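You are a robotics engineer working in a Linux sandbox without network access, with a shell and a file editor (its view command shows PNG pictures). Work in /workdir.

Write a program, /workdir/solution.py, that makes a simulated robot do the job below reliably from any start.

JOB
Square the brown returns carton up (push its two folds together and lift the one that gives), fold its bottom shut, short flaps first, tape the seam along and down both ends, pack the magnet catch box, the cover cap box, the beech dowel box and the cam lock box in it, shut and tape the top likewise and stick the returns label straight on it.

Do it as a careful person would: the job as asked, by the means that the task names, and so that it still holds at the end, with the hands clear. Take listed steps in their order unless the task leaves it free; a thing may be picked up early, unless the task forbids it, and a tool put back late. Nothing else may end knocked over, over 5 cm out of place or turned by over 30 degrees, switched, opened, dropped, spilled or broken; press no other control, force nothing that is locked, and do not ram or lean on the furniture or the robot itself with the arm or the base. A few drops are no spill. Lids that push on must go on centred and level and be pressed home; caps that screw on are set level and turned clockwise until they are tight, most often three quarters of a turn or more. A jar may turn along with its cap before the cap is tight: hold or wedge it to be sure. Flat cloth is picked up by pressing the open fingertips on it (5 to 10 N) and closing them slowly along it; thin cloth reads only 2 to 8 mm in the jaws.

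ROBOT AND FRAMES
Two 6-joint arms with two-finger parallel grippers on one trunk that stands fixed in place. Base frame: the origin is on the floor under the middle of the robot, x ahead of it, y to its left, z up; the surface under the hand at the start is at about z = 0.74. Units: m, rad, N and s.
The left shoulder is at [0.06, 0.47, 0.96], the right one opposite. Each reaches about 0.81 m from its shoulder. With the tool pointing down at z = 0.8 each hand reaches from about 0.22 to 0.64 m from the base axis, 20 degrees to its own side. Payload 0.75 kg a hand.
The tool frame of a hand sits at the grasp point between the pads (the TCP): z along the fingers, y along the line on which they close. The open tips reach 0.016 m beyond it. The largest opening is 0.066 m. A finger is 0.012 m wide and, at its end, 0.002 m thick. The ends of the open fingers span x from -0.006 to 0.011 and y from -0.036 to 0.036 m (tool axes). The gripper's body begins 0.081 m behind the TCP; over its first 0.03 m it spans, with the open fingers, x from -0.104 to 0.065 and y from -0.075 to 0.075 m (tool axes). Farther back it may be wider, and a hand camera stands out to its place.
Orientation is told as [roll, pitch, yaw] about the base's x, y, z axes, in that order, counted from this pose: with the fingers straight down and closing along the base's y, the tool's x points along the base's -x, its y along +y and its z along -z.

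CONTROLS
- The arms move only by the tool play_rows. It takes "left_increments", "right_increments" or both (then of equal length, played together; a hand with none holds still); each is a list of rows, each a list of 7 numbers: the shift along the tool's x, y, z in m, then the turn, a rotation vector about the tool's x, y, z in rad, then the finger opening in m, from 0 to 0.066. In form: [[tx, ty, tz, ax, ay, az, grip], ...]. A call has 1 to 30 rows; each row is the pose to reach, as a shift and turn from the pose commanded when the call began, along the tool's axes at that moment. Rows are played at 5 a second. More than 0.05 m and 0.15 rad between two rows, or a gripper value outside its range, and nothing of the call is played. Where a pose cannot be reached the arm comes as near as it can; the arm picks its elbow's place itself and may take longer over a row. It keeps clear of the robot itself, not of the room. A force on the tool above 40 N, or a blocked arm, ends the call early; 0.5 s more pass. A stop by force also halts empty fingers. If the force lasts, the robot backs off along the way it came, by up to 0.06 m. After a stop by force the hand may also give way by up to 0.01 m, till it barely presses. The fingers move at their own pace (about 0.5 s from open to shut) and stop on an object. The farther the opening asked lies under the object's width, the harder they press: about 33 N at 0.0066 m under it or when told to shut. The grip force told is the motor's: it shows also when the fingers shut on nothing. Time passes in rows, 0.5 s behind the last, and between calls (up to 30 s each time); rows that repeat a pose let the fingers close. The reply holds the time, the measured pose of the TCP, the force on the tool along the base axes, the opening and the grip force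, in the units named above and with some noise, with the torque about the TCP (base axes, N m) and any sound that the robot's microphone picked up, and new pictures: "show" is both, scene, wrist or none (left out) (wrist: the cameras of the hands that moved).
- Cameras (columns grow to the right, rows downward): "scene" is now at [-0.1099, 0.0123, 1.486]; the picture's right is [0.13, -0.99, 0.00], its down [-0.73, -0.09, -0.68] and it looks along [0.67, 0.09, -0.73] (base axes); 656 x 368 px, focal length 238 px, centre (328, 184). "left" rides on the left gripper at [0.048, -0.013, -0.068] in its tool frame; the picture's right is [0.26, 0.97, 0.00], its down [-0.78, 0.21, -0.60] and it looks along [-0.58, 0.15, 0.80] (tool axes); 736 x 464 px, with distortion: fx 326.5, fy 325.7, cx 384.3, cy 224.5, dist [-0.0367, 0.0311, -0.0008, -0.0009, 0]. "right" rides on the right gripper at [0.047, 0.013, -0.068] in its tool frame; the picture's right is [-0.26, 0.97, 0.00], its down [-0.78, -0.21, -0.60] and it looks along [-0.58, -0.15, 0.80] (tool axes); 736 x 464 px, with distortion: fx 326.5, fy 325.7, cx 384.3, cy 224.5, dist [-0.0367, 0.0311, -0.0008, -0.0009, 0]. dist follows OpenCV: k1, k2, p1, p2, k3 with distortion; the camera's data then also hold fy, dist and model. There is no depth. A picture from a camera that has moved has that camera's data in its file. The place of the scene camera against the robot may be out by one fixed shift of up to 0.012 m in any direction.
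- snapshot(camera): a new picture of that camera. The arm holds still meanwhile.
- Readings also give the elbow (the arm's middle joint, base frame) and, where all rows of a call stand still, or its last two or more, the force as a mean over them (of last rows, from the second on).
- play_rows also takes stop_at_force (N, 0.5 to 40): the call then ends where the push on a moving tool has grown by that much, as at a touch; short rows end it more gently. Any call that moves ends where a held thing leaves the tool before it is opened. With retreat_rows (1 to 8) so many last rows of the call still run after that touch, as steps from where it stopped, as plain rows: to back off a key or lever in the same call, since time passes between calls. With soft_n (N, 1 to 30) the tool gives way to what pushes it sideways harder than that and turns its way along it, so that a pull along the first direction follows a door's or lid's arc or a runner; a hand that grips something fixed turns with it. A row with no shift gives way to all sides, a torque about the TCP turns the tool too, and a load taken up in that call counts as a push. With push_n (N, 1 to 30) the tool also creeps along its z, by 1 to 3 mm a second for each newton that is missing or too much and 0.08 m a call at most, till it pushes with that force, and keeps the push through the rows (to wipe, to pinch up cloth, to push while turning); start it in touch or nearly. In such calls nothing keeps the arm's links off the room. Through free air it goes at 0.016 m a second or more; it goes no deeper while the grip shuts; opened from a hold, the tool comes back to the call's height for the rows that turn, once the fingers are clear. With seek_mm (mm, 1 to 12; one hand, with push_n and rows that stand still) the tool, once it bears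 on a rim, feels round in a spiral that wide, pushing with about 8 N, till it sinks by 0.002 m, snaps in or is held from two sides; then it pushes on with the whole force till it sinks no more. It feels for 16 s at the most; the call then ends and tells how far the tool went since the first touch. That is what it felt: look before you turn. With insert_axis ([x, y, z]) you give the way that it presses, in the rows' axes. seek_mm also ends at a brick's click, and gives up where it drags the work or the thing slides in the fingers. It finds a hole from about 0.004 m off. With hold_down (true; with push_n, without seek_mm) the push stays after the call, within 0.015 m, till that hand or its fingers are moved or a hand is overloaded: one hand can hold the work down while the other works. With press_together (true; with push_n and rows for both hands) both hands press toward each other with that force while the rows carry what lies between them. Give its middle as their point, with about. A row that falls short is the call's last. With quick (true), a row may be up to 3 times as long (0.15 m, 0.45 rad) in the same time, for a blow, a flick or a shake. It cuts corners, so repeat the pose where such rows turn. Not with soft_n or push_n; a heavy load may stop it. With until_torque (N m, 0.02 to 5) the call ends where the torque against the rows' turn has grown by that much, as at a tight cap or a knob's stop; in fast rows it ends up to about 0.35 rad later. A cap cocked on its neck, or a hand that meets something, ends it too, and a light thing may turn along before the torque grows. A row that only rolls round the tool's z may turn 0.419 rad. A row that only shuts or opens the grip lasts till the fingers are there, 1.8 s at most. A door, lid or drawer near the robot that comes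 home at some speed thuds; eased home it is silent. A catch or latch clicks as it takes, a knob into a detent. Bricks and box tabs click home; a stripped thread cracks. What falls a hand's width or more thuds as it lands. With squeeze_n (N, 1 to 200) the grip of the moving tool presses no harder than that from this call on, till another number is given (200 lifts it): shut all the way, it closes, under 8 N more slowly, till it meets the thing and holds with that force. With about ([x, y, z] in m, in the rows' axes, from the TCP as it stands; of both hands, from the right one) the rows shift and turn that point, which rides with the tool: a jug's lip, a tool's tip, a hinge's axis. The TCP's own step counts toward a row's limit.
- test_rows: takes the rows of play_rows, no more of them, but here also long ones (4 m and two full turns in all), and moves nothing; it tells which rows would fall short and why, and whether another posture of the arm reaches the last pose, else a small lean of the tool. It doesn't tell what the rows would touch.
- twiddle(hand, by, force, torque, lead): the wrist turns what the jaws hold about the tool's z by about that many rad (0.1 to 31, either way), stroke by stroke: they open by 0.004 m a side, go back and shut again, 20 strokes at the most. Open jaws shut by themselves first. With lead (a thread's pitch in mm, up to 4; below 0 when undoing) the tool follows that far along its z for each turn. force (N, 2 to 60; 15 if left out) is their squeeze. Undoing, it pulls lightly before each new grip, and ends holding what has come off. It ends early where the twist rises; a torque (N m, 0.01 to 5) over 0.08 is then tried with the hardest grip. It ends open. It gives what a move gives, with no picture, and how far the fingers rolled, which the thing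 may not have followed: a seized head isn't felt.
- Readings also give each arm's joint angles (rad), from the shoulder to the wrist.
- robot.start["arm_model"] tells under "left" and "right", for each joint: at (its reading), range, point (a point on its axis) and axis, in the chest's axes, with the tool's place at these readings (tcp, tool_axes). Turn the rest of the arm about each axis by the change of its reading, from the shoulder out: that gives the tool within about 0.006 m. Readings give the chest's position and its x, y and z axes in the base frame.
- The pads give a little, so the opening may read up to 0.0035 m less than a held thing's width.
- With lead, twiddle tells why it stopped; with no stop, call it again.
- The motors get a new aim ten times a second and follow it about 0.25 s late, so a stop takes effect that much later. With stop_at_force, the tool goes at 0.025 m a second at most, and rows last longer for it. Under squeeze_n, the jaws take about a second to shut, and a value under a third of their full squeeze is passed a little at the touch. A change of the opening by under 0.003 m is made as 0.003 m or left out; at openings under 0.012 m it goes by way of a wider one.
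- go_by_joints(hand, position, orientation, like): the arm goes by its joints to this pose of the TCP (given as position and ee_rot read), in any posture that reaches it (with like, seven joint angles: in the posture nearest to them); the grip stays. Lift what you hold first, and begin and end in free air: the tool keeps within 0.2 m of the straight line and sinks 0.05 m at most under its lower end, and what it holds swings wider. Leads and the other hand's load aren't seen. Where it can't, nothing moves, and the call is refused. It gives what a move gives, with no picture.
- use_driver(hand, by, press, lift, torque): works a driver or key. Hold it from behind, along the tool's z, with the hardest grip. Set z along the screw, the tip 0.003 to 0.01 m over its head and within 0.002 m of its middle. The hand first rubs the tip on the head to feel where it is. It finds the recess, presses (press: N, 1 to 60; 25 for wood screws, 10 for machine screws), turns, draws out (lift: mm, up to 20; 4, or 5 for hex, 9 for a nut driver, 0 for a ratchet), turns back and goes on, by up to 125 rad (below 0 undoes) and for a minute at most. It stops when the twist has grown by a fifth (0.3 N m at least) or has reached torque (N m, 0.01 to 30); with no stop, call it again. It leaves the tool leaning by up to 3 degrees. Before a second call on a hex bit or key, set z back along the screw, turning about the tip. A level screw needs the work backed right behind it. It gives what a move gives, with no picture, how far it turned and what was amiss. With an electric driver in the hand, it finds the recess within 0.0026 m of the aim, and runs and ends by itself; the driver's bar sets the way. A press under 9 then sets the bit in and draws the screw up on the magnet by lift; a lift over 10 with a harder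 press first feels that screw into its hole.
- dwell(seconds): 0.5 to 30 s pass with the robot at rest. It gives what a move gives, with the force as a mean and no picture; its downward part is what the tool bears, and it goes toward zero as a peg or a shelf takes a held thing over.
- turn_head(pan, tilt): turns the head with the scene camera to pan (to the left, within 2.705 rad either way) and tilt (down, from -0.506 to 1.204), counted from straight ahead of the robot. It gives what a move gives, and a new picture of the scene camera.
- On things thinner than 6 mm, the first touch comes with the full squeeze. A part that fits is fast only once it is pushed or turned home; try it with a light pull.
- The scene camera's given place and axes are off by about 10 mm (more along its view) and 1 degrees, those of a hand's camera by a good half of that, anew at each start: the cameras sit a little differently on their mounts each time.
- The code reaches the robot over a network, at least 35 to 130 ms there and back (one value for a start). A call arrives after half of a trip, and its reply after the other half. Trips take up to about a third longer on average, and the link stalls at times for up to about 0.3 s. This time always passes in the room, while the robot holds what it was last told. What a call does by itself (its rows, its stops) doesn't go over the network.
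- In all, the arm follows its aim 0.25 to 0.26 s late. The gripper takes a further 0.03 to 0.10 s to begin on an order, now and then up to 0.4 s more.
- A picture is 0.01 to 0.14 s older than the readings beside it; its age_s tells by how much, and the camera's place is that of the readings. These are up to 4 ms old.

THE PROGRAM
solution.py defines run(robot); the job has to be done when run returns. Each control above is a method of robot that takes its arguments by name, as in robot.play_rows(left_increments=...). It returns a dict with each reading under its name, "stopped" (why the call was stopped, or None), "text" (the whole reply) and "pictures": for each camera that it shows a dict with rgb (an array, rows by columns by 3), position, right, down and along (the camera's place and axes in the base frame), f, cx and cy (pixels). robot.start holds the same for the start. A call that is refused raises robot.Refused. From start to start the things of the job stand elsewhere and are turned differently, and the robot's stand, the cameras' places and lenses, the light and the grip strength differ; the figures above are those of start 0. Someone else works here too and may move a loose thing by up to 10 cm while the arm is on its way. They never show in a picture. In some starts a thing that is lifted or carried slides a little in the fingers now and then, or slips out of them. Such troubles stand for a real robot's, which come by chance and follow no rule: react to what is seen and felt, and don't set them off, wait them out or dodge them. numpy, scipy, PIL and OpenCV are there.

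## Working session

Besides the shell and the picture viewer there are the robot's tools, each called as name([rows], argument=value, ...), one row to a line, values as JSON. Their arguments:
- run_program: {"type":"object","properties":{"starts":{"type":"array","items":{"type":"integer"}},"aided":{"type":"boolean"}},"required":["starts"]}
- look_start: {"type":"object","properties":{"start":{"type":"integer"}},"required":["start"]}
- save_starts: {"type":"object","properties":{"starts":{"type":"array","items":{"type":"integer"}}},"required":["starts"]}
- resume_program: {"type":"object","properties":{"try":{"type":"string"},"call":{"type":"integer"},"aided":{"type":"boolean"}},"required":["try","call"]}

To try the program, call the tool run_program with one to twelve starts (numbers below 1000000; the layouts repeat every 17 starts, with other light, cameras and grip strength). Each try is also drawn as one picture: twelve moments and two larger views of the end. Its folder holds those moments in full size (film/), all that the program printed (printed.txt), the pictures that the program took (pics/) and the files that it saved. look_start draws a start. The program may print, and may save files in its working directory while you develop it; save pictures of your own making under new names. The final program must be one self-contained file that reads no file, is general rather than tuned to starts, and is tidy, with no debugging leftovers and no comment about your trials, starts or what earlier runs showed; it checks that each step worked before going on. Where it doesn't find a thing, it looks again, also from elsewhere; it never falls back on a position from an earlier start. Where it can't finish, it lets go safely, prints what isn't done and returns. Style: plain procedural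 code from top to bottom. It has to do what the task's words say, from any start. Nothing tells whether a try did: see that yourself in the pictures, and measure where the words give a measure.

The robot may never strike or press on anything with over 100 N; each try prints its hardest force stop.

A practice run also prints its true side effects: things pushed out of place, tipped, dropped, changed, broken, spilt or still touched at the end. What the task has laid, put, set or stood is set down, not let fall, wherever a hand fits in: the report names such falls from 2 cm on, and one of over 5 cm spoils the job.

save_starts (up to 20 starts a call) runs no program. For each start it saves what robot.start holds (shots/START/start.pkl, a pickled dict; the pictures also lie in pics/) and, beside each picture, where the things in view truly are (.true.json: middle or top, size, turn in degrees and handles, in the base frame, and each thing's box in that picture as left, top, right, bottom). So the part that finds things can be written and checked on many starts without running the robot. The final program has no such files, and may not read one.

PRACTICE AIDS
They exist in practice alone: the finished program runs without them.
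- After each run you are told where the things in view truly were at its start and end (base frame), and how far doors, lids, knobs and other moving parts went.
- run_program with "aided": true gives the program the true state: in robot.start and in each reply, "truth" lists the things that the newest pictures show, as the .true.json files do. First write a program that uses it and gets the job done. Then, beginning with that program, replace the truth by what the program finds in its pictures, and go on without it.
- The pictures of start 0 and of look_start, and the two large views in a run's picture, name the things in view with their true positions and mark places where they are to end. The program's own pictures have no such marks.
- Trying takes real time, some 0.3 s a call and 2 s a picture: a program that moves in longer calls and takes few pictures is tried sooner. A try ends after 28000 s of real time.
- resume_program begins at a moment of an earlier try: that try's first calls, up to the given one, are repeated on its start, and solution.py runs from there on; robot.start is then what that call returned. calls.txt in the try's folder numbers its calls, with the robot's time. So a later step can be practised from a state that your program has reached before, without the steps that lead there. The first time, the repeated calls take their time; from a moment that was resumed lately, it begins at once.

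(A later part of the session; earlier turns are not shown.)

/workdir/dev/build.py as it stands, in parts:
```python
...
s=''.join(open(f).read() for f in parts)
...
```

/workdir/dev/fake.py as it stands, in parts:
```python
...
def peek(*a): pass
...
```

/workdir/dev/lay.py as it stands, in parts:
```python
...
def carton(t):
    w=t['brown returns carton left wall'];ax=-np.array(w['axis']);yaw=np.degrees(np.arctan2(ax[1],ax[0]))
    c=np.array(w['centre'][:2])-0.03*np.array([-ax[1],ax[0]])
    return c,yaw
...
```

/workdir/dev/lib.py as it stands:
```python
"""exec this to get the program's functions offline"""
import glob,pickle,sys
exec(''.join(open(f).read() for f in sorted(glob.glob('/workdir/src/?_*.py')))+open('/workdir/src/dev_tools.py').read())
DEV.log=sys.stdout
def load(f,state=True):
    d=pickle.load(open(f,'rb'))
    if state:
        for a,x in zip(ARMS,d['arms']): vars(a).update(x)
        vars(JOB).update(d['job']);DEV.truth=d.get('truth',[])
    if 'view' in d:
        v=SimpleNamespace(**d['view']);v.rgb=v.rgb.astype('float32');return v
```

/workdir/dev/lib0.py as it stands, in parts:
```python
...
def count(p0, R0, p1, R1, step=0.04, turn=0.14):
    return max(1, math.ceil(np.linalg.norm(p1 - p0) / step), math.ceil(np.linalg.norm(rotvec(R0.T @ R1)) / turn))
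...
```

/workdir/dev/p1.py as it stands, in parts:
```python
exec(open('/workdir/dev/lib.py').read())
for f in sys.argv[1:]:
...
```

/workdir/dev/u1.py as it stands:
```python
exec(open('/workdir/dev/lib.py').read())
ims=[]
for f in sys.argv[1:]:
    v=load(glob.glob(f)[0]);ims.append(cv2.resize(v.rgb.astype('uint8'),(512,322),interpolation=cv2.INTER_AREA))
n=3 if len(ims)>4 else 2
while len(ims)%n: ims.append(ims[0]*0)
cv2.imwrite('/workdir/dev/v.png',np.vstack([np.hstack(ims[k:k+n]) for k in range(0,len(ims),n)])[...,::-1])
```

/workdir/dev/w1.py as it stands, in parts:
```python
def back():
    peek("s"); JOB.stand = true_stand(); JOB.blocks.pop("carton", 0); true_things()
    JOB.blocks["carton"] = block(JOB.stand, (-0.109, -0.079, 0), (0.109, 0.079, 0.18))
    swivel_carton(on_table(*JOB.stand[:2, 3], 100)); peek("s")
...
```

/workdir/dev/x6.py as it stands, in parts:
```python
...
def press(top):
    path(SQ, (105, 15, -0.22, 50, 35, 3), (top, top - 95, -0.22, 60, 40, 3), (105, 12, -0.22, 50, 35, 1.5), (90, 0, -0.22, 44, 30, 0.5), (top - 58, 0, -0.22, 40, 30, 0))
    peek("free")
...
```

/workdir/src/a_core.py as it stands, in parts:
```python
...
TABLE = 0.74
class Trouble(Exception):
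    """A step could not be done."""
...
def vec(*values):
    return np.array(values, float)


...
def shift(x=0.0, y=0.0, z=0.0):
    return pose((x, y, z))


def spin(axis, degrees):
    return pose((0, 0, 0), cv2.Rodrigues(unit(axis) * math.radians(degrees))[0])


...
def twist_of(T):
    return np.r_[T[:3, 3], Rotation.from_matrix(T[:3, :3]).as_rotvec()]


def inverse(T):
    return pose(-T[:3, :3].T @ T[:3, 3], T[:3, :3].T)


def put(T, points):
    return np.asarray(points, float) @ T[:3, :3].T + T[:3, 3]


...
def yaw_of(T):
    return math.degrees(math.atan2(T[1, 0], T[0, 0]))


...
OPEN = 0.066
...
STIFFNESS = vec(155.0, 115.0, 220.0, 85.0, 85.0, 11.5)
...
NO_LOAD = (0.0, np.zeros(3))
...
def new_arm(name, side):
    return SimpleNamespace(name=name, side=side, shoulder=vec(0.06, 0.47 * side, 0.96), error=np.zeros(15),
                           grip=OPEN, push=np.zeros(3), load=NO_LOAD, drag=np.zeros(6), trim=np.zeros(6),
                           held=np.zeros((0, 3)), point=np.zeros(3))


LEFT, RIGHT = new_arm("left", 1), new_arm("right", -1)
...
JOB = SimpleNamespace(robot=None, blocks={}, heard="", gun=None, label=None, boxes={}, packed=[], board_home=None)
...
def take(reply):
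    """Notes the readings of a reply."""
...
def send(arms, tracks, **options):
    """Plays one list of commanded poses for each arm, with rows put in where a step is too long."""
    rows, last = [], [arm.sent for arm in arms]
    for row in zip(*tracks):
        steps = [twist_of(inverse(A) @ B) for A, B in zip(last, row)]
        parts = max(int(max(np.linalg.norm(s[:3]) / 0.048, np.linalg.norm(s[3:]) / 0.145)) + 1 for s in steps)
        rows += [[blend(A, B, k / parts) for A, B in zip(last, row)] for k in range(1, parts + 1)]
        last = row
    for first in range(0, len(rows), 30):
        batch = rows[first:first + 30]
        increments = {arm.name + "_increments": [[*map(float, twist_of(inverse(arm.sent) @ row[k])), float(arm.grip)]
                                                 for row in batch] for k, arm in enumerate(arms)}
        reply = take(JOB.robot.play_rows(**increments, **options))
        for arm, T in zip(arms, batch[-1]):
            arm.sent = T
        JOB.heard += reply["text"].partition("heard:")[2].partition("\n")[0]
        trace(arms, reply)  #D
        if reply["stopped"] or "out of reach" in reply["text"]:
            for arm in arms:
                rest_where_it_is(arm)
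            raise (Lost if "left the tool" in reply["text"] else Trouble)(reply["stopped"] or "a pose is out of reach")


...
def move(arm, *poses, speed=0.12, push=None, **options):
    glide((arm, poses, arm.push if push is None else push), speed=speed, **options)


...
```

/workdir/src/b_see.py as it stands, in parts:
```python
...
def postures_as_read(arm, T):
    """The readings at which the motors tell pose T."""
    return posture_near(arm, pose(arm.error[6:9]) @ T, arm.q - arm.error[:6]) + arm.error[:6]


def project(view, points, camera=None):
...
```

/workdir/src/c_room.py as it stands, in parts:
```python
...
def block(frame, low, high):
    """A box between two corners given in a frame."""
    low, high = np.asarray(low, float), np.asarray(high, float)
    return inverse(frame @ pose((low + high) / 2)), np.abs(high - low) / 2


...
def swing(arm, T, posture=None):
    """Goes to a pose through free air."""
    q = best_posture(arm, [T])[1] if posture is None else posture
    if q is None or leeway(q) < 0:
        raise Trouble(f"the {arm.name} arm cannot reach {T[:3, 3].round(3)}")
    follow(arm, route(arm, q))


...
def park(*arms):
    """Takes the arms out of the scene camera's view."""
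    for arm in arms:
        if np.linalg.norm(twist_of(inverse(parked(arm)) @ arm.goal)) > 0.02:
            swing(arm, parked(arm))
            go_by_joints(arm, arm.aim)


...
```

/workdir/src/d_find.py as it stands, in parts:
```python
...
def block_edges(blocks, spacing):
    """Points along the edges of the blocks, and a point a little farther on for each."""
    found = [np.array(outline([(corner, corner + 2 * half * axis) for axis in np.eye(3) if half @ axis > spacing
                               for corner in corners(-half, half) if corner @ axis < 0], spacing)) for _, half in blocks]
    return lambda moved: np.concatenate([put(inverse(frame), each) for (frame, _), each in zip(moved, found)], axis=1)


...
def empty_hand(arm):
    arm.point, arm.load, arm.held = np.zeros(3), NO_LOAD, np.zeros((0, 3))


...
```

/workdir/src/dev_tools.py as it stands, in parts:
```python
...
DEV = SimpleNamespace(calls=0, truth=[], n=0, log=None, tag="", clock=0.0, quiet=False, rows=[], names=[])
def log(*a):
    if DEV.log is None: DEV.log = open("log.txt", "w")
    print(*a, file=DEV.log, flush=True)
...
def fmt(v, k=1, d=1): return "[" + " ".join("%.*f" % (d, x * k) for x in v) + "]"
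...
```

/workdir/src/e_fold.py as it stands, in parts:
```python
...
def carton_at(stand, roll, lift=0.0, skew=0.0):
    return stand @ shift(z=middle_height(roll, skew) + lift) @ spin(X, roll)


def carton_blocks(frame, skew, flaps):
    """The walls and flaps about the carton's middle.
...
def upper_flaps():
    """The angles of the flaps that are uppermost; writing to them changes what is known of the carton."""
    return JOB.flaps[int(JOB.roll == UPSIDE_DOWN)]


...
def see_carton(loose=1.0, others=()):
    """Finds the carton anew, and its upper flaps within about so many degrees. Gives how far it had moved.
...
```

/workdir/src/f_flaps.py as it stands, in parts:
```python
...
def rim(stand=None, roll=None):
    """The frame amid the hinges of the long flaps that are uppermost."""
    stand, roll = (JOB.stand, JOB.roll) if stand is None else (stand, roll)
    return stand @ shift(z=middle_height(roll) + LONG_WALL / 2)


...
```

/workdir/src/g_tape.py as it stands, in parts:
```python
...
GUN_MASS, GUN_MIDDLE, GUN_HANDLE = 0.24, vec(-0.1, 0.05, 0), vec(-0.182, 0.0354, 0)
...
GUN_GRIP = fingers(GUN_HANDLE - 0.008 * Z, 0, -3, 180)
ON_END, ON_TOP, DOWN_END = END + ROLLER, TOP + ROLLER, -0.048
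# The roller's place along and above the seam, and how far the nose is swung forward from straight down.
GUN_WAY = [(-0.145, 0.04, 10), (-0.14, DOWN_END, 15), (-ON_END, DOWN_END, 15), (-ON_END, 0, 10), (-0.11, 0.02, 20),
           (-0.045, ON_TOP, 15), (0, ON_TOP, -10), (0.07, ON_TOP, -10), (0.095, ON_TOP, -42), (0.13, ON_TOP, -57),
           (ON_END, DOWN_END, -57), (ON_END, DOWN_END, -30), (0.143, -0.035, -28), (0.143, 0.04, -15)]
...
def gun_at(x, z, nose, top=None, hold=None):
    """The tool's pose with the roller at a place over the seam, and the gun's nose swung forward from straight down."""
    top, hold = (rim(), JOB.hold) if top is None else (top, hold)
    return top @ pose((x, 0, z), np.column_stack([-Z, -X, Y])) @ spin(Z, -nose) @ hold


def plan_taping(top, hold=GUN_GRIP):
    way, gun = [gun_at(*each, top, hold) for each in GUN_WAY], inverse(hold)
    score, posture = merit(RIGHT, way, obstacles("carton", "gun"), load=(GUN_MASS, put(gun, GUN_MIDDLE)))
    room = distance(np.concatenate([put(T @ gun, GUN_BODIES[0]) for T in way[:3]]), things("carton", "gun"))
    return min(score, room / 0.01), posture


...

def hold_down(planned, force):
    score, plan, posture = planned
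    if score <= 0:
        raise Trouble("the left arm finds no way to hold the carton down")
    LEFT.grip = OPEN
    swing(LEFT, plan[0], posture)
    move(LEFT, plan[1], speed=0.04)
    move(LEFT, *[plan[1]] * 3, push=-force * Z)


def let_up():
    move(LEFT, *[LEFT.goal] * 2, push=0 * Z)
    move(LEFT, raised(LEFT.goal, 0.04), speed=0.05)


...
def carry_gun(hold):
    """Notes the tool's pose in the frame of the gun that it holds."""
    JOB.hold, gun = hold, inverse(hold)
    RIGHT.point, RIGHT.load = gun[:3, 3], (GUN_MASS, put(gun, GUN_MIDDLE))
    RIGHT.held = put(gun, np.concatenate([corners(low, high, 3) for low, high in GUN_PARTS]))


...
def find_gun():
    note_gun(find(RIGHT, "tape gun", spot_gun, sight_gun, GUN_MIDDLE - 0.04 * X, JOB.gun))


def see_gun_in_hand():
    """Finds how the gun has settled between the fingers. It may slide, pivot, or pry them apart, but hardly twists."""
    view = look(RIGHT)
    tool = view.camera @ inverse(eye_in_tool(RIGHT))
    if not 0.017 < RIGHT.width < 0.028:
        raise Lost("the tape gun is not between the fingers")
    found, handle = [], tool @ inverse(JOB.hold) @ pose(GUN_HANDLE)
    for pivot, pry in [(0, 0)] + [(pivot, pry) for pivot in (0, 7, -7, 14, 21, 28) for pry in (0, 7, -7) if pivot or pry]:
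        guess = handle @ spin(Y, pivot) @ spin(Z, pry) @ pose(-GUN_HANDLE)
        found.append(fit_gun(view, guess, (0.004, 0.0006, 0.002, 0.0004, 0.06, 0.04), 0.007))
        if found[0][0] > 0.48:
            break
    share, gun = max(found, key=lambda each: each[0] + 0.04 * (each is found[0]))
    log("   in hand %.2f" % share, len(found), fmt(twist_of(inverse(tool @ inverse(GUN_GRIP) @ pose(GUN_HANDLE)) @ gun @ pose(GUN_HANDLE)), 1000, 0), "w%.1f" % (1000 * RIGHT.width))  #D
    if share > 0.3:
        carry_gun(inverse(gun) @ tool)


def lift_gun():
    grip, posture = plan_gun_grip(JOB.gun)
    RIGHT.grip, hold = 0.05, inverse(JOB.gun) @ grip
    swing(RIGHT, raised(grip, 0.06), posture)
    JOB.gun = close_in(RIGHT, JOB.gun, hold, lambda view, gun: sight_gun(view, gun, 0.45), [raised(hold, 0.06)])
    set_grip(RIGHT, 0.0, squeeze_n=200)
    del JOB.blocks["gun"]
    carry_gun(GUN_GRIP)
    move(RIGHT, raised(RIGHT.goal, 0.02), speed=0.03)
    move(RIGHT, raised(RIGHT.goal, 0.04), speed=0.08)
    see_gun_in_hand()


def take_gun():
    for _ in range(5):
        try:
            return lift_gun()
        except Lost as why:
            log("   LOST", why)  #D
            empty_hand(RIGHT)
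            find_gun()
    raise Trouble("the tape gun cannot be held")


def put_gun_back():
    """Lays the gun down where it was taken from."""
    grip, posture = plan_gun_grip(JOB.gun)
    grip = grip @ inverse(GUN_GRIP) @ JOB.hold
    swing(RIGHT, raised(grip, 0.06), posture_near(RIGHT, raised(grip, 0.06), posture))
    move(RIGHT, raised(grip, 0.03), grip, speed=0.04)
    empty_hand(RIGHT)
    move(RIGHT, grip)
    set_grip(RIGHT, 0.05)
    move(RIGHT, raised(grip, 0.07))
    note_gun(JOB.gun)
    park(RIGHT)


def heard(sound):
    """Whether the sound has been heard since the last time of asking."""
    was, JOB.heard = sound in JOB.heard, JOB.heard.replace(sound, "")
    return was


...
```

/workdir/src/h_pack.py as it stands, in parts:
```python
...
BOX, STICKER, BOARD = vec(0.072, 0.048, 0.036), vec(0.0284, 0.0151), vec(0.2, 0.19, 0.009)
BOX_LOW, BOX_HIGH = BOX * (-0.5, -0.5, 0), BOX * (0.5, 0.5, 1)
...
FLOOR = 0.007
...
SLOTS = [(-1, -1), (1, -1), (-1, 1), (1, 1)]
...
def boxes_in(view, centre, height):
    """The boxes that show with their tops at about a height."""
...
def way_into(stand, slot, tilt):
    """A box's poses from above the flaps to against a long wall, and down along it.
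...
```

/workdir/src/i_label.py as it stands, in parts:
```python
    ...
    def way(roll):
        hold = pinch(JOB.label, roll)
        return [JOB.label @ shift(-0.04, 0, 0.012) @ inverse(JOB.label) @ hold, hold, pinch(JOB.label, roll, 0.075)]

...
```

View /workdir/dev/v.png

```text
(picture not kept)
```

```bash
cd /workdir && python3 - <<'E'
exec(open('/workdir/dev/lib.py').read())
v=load(glob.glob('/workdir/runs/080_start8/v104l*')[0])
print([ (t['name'],t.get('centre')) for t in DEV.truth if t['name'].endswith('box')])
for b in boxes_in(v, JOB.stand[:2,3], TABLE+FLOOR+BOX[2]): print('box in stand', fmt((inverse(JOB.stand)@b)[:3,3],1000), round(yaw_of(inverse(JOB.stand)@b)))
im=v.rgb.astype('uint8').copy()
bl=carton_blocks(carton_at(JOB.stand,0),JOB.skew,JOB.flaps)
bl=[bl[k] for k in (0,3,6,9)]+[block(way_into(JOB.stand,SLOTS[0],8)[-1]@spin(Y,0),BOX_LOW,BOX_HIGH)]
P=block_edges(bl,0.003)(bl)[0]
P=P[put(inverse(v.camera),P)[:,2]>0.03]
for p in project(v,P):
    if np.all(np.abs(p)<2000): cv2.circle(im,tuple(int(x) for x in p),1,(0,255,0),-1)
cv2.imwrite('/workdir/dev/v.png',im[...,::-1])
E
grep -n "^    42[0-2] l" runs/080_start8/log.txt | cut -c1-140
```

```text
[('magnet catch box', [0.405, -0.062, 0.765]), ('cover cap box', [0.359, -0.002, 0.823]), ('beech dowel box', [0.392, 0.296, 0.767]), ('cam lock box', [0.465, 0.219, 0.767])]
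    box [-4.2 1.5 2.8 5.8 1.6 4.5] 0.96
    box [0.3 -0.2 0.0 0.8 -0.7 0.4] 0.27
    box [0.1 0.2 0.2 -0.2 0.6 -39.6] 0.34
    box [-0.2 0.2 -0.5 18.6 -4.2 20.7] 0.50
    box [2.9 1.6 -3.0 19.1 0.2 24.1] 0.48
    box [14.9 9.8 -13.9 29.2 -17.8 233.4] 0.54
box in stand [-68.9 -21.7 9.8] -98
879:    422 l p[0.356 -0.001 0.960] e[0.1 1.1 3.1] r[-0.3 -0.0 0.0] f[-3 9 -3] w48.4 q[1.2 0.5 1.3 -0.5 1.1 2.1]
```

View /workdir/dev/v.png

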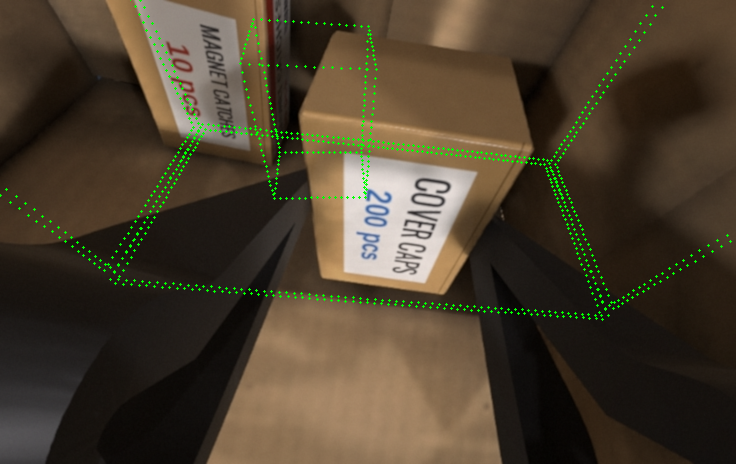

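```bash
cd /workdir && cat > dev/ed.py <<'E'
def sub(file, old, new, n=1):
    p='/workdir/src/'+file; s=open(p).read()
    assert s.count(old)==n, (file, s.count(old), old[:80])
    open(p,'w').write(s.replace(old,new))
def between(file, first, last, new):
    """replaces from the beginning of first up to (not including) last; last None = end of file"""
    p='/workdir/src/'+file; s=open(p).read()
    assert s.count(first)==1, (file, s.count(first), first)
    a=s.index(first); b=len(s) if last is None else s.index(last,a+1)
    open(p,'w').write(s[:a]+new+s[b:])
E
python3 - <<'E'
exec(open('/workdir/dev/ed.py').read())
sub('a_core.py','held=np.zeros((0, 3)), point=np.zeros(3))','holds=None, held=np.zeros((0, 3)), point=np.zeros(3))')
sub('a_core.py','''        reply = take(JOB.robot.play_rows(**increments, **options))
''','''        try:
            reply = take(JOB.robot.play_rows(**increments, **options))
        except JOB.robot.Refused as why:
            raise Trouble(f"a move is refused: {why}") from why
''')
sub('d_find.py','''    arm.point, arm.load, arm.held = np.zeros(3), NO_LOAD, np.zeros((0, 3))''','''    arm.holds, arm.point, arm.load, arm.held = None, np.zeros(3), NO_LOAD, np.zeros((0, 3))''')
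g='g_tape.py'
sub(g,'(-0.11, 0.02, 20),\n           (-0.045, ON_TOP, 15),','(-0.11, 0.02, 18),\n           (-0.045, ON_TOP, 12),')
between(g,'def hold_down(','def let_up','''def hold_down(plan_for, force):
    LEFT.grip = OPEN
    for _ in range(3):
        score, plan, posture = plan_for(rim())
        if score <= 0:
            raise Trouble("the left arm finds no way to hold the carton down")
        swing(LEFT, plan[0], posture)
        if see_carton() < 0.006:
            break
    move(LEFT, plan[1], speed=0.04)
    move(LEFT, *[plan[1]] * 3, push=-force * Z)


''')
sub(g,'''    RIGHT.point, RIGHT.load = gun[:3, 3], (GUN_MASS, put(gun, GUN_MIDDLE))''','''    RIGHT.holds, RIGHT.point, RIGHT.load = "gun", gun[:3, 3], (GUN_MASS, put(gun, GUN_MIDDLE))''')
sub(g,'def see_gun_in_hand():','def see_gun_in_hand(pivots=(0, 7, -7, 14, 21, 28)):')
sub(g,'''    for pivot, pry in [(0, 0)] + [(pivot, pry) for pivot in (0, 7, -7, 14, 21, 28) for pry in (0, 7, -7) if pivot or pry]:''','''    for pivot, pry in [(pivot, pry) for pivot in pivots for pry in (0, 7, -7)]:''')
sub(g,'''    if share > 0.3:
        carry_gun(inverse(gun) @ tool)
''','''    if share > 0.3:
        JOB.gun_width = RIGHT.width
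        carry_gun(inverse(gun) @ tool)
''')
sub(g,'''    del JOB.blocks["gun"]
    carry_gun(GUN_GRIP)
''','''    del JOB.blocks["gun"]
    JOB.gun_width = RIGHT.width
    carry_gun(GUN_GRIP)
''')
between(g,'def take_gun():','def put_gun_back','')
between(g,'def heard(sound):',None,'''def bring_gun():
    """Brings the gun to the first end of the seam. Where it slips, or turns far in the fingers, it is taken anew."""
    def held_well():
        turned = math.degrees(np.linalg.norm(twist_of(inverse(GUN_GRIP) @ JOB.hold)[3:]))
        log("   taping %.2f turned %.0f" % (plan_taping(rim(), JOB.hold)[0], turned))  #D
        return turned < 8 + 4 * attempt and plan_taping(rim(), JOB.hold)[0] > 0

    for attempt in range(6):
        try:
            lift_gun()
            if held_well():
                swing(RIGHT, gun_at(*GUN_WAY[0]), plan_taping(rim(), JOB.hold)[1])
                see_gun_in_hand()
                if held_well():
                    return move(RIGHT, gun_at(*GUN_WAY[0]), gun_at(*GUN_WAY[1]), speed=0.06)
            put_gun_back()
        except Lost as why:
            log("   LOST", why)  #D
            empty_hand(RIGHT)
            find_gun()
    raise Trouble("the tape gun cannot be brought to the seam")


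def heard(sound):
    """Whether the sound has been heard since the last time of asking."""
    was, JOB.heard = sound in JOB.heard, JOB.heard.replace(sound, "")
    return was


def wrist_torque():
    """The torque with which the right wrist's last joint is held back. It tells how hard the roller presses."""
    return STIFFNESS[5] * (postures_as_read(RIGHT, RIGHT.sent) - RIGHT.q)[5]


def roll_to(x, z, nose, press, ahead, slack):
    """Rolls on to a place, pressing on the carton, and pulling the harder the more the roller trails.

    Gives how far off that place the roller ends.
    """
    tape, top = JOB.tape, rim()
    goal = vec(x, 0, z) + tape.offset
    for _ in range(5):
        push = top[:3, :3] @ (press + tape.pull * ahead + tape.aside * Y)
        try:
            move(RIGHT, gun_at(goal[0], goal[2], nose), push=push, speed=0.04)
        except Trouble as why:
            tape.stops += 1
            if tape.stops > 2 or isinstance(why, Lost):
                raise
        off = put(inverse(top) @ RIGHT.pose, RIGHT.point) - goal
        log("  R", fmt((goal - tape.offset)[::2], 1000, 0), "o", fmt(tape.offset[::2], 1000, 0), "off", fmt(off, 1000, 0), "p%.1f a%.1f" % (tape.pull, tape.aside), "w%.1f" % (RIGHT.width * 1000), "T%.2f" % wrist_torque(), JOB.heard.count("rip"))  #D
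        if heard("snap"):
            raise Trouble("the tape is cut too early")
        tape.pull = np.clip(tape.pull - 300 * (off @ ahead), -2, 8)
        tape.aside = np.clip(tape.aside - 250 * off[1], -5, 5)
        if off @ ahead > -slack:
            return off
    raise Trouble("the tape gun is stuck")


def anchor_tape():
    """Presses the tape's end on the first end wall, and rolls up until the tape is heard to come off the roll.

    The gun gives between the fingers, so the hand goes on until the wrist feels the press.
    """
    tape = JOB.tape
    for force, torque in ((4.5, 0.54), (5.5, 0.62), (6.5, 0.7)):
        tape.pull, tape.offset = 0.0, np.zeros(3)
        roll_to(-ON_END - 0.005, DOWN_END, 15, 0 * X, -Z, 0.004)
        heard("rip")
        while tape.offset[0] < 0.03:
            tape.pull = 0.0
            roll_to(-ON_END, DOWN_END, 15, force * X, Z, 1.0)
            if wrist_torque() > torque:
                break
            tape.offset[0] += np.clip((torque - wrist_torque()) / 35, 0.002, 0.008)
        tape.pull = 1.0
        for z in (-0.034, -0.018):
            tape.offset[0] -= 0.002
            roll_to(-ON_END, z, 14, force * X, Z, 0.008)
        if heard("rip"):
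            return
        tape.offset[0] = 0.0
        roll_to(-ON_END - 0.005, -0.018, 15, 0 * X, Z, 1.0)
        mind_gun_seat()
    raise Trouble("the tape does not stick to the carton")


def mind_gun_seat():
    """Looks at the gun anew where pressing has turned it, which shows in the fingers' opening."""
    peek("seat", RIGHT)  #D
    if abs(RIGHT.width - JOB.gun_width) > 0.0005:
        see_gun_in_hand(pivots=[0])
        JOB.tape.offset = np.zeros(3)


def roll_along_top(x, nose, force):
    """Rolls on along the top, and learns its height on the way."""
    JOB.tape.offset[2] += 0.7 * roll_to(x, ON_TOP, nose, -force * Z, X, 0.008)[2]


def tape_onto_top():
    tape = JOB.tape
    tape.offset[0] = min(tape.offset[0], 0.008)
    roll_to(-ON_END, -0.002, 10, 4 * X, Z, 0.003)
    roll_to(0.002 - ON_END, 0.010, 15, 3.5 * X, Z, 0.003)
    roll_to(0.008 - ON_END, ON_TOP + 0.006, 18, 2.5 * X, Z, 0.002)
    tape.pull, tape.offset = 2.0, tape.offset / 2
    roll_to(-0.097, ON_TOP + 0.008, 15, 0 * Z, X, 0.005)
    mind_gun_seat()
    for x in (-0.092, -0.07, -0.045):
        roll_along_top(x, 12, 5)


def tape_along_and_down():
    """The roller goes round the second edge without pressing, which would tip the carton."""
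    tape = JOB.tape
    tape.pull, tape.offset = 0.5, np.zeros(3)
    roll_along_top(-0.04, -10, 3)
    mind_gun_seat()
    for x in (-0.02, 0.01, 0.04, 0.07):
        roll_along_top(x, -10, 6)
        if x > 0 and see_carton() > 0.025:
            raise Trouble("the tape gun drags the carton along")
    mind_gun_seat()
    for x, nose, force in ((0.092, -20, 5), (0.098, -42, 4), (0.105, -48, 3)):
        roll_to(x, ON_TOP, nose, -force * Z, X, 0.008)
    tape.offset = np.zeros(3)
    roll_to(0.117, ON_TOP + 0.002, -55, 0 * Z, X, 0.004)
    roll_to(ON_END + 0.009, ON_TOP, -57, 0 * Z, X, 0.004)
    tape.pull = 0.3
    roll_to(ON_END + 0.009, 0.0, -57, 0 * Z, -Z, 0.004)
    roll_to(ON_END + 0.007, -0.012, -57, 0 * Z, -Z, 0.004)
    for z in (-0.014, -0.03, DOWN_END):
        tape.offset[0] += 0.7 * roll_to(ON_END, z, -57, -2.5 * X, -Z, 0.006)[0]


def cut_tape():
    """Swings the blade into the tape, and takes the gun away."""
    for nose in (-50, -44, -38, -32, -26, -20, -14):
        move(RIGHT, gun_at(ON_END + JOB.tape.offset[0], DOWN_END, nose), speed=0.04)
        log("  cut", nose, "w%.1f" % (RIGHT.width * 1000), "T%.2f" % wrist_torque())  #D
        if heard("snap"):
            for stop in np.r_[np.linspace((ON_END + 0.02, DOWN_END, nose), GUN_WAY[-2], 3), np.linspace(*GUN_WAY[-2:], 4)[1:]]:
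                move(RIGHT, gun_at(*stop), push=0 * Z, speed=0.06)
            return
    raise Trouble("the tape is not cut")


def tape_seam():
    """Holds the long flaps shut, and runs the tape up one end, along the seam and down the other end."""
    JOB.tape, JOB.heard = SimpleNamespace(offset=np.zeros(3), pull=0.0, aside=0.0, stops=0), ""
    sprung = upper_flaps().copy()
    hold_down(plan_end_hold, 10)
    upper_flaps()[:] = 90
    try:
        see_carton()
        bring_gun()
        anchor_tape()
    except Trouble:
        upper_flaps()[:] = sprung
        raise
    tape_onto_top()
    let_up()
    move(LEFT, shift(0.04, 0.1, 0.05) @ LEFT.goal)
    hold_down(plan_side_hold, 14)
    tape_along_and_down()
    peek("b")  #D
    cut_tape()
    let_up()
    park(LEFT)
    put_gun_back()
    see_carton()
''')
E
ls runs/071*/ runs/073*/ | grep "^v" | tr '\n' ' '; ls runs/080_start1 | grep "^v1[2-9]" | tr '\n' ' '; cat dev/build.py dev/sm
```

```text
v001r_pre.pkl v002r_at.pkl v003l_at.pkl v004l_shut.pkl v005l_peel.pkl v006l_peel.pkl v007l_peel.pkl v008r_held.pkl v001s_lay.pkl v002s_hover.pkl v003l_hover.pkl v004s_laid.pkl v005l_laid.pkl v006l_opened.pkl v007l_left.pkl v008r_before.pkl v009r_done.pkl v010s_done.pkl v120s_fold_shut2.pkl v121s_bent.pkl v122s_fold_shut2.pkl v123s_fold_shut2.pkl v124s_bent.pkl v125s_fold_shut2.pkl v126r_tape_seam2.pkl v127r_tape_seam2.pkl v128s_tape_seam2.pkl v129r_tape_seam2.pkl v130s_top.pkl v131s_tape_seam2.pkl v132s_tape_seam2.pkl v133s_tape_seam2.pkl v134s_b.pkl v135s_tape_seam2.pkl v136s_stick_label.pkl v137r_stick_label.pkl v138r_stick_label.pkl v139s_stick_label.pkl v140r_stick_label.pkl v141r_stick_label.pkl v142r_stick_label.pkl v143r_stick_label.pkl v144s_stick_label.pkl v145r_stick_label.pkl v146r_stick_label.pkl v147r_stick_label.pkl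 v148s_stick_label.pkl v149s_hover.pkl v150l_hover.pkl v151s_laid.pkl v152l_laid.pkl v153l_opened.pkl v154l_left.pkl v155r_before.pkl v156r_done.pkl v157s_done.pkl """build.py exp.py [-r ck.pkl] [-f first] [-l last]: dev build;  build.py --final: the clean program"""
import argparse,glob,pickle,base64,zlib,re
a=argparse.ArgumentParser();a.add_argument('exp',nargs='?');a.add_argument('-r');a.add_argument('-f');a.add_argument('-l');a.add_argument('-c',type=int);a.add_argument('--final',action='store_true');a.add_argument('-o',default='/workdir/solution.py')
a=a.parse_args()
parts=[f for f in sorted(glob.glob('/workdir/src/?_*.py'))]
s=''.join(open(f).read() for f in parts)
if a.final:
    s=''.join(l for l in s.splitlines(True) if not l.rstrip().endswith('#D'))
    s=re.sub(r'\n{4,}','\n\n\n',s).rstrip()+'\n'
else:
    ck=''
    if a.r:
        d=pickle.load(open(a.r,'rb'));d.pop('view',0);d.pop('pic',0);d.setdefault('calls',a.c);d.setdefault('name','');b=pickle.dumps(d);ck=base64.b64encode(zlib.compress(b)).decode();print('resume',a.r.split('/')[-2],'call',pickle.loads(b)['calls'])
    s+=open('/workdir/src/dev_tools.py').read()+'RESUME, FIRST, LAST = %r, %r, %r\n'%(ck,a.f,a.l)
    s+=open(a.exp).read() if a.exp else 'def run(robot): dev_run(robot, [s for s, _ in STEPS])\n'
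compile(s,'solution.py','exec');open(a.o,'w').write(s)
#!/bin/bash
# sm run: steps reached and troubles of every start
for d in /workdir/runs/$1_start*; do echo "## $(basename $d): $(grep '^== ' $d/log.txt | tail -1 | cut -c4-50)"; awk '/^== /{s=$2} /TROUBLE|LOST|FAILED|WRONG/{print "  " s ":" $0}' $d/log.txt | sed 's/ (the readings are from after.*//; s/  */ /g' | cut -c1-${2:-170}; done
```

```bash
cd /workdir && python3 - <<'E'
exec(open('/workdir/dev/ed.py').read())
sub('g_tape.py','roll_to(ON_END, z, -57, -2.5 * X, -Z, 0.006)[0]','roll_to(ON_END, z, -57, -3.2 * X, -Z, 0.006)[0]')
E
python3 dev/u1.py 'runs/071*/v001r*' 'runs/071*/v002r*' 'runs/071*/v008r*' 'runs/080_start1/v150l*' 'runs/080_start1/v155r*' 'runs/080_start1/v156r*'
```

```text
(no output)
```

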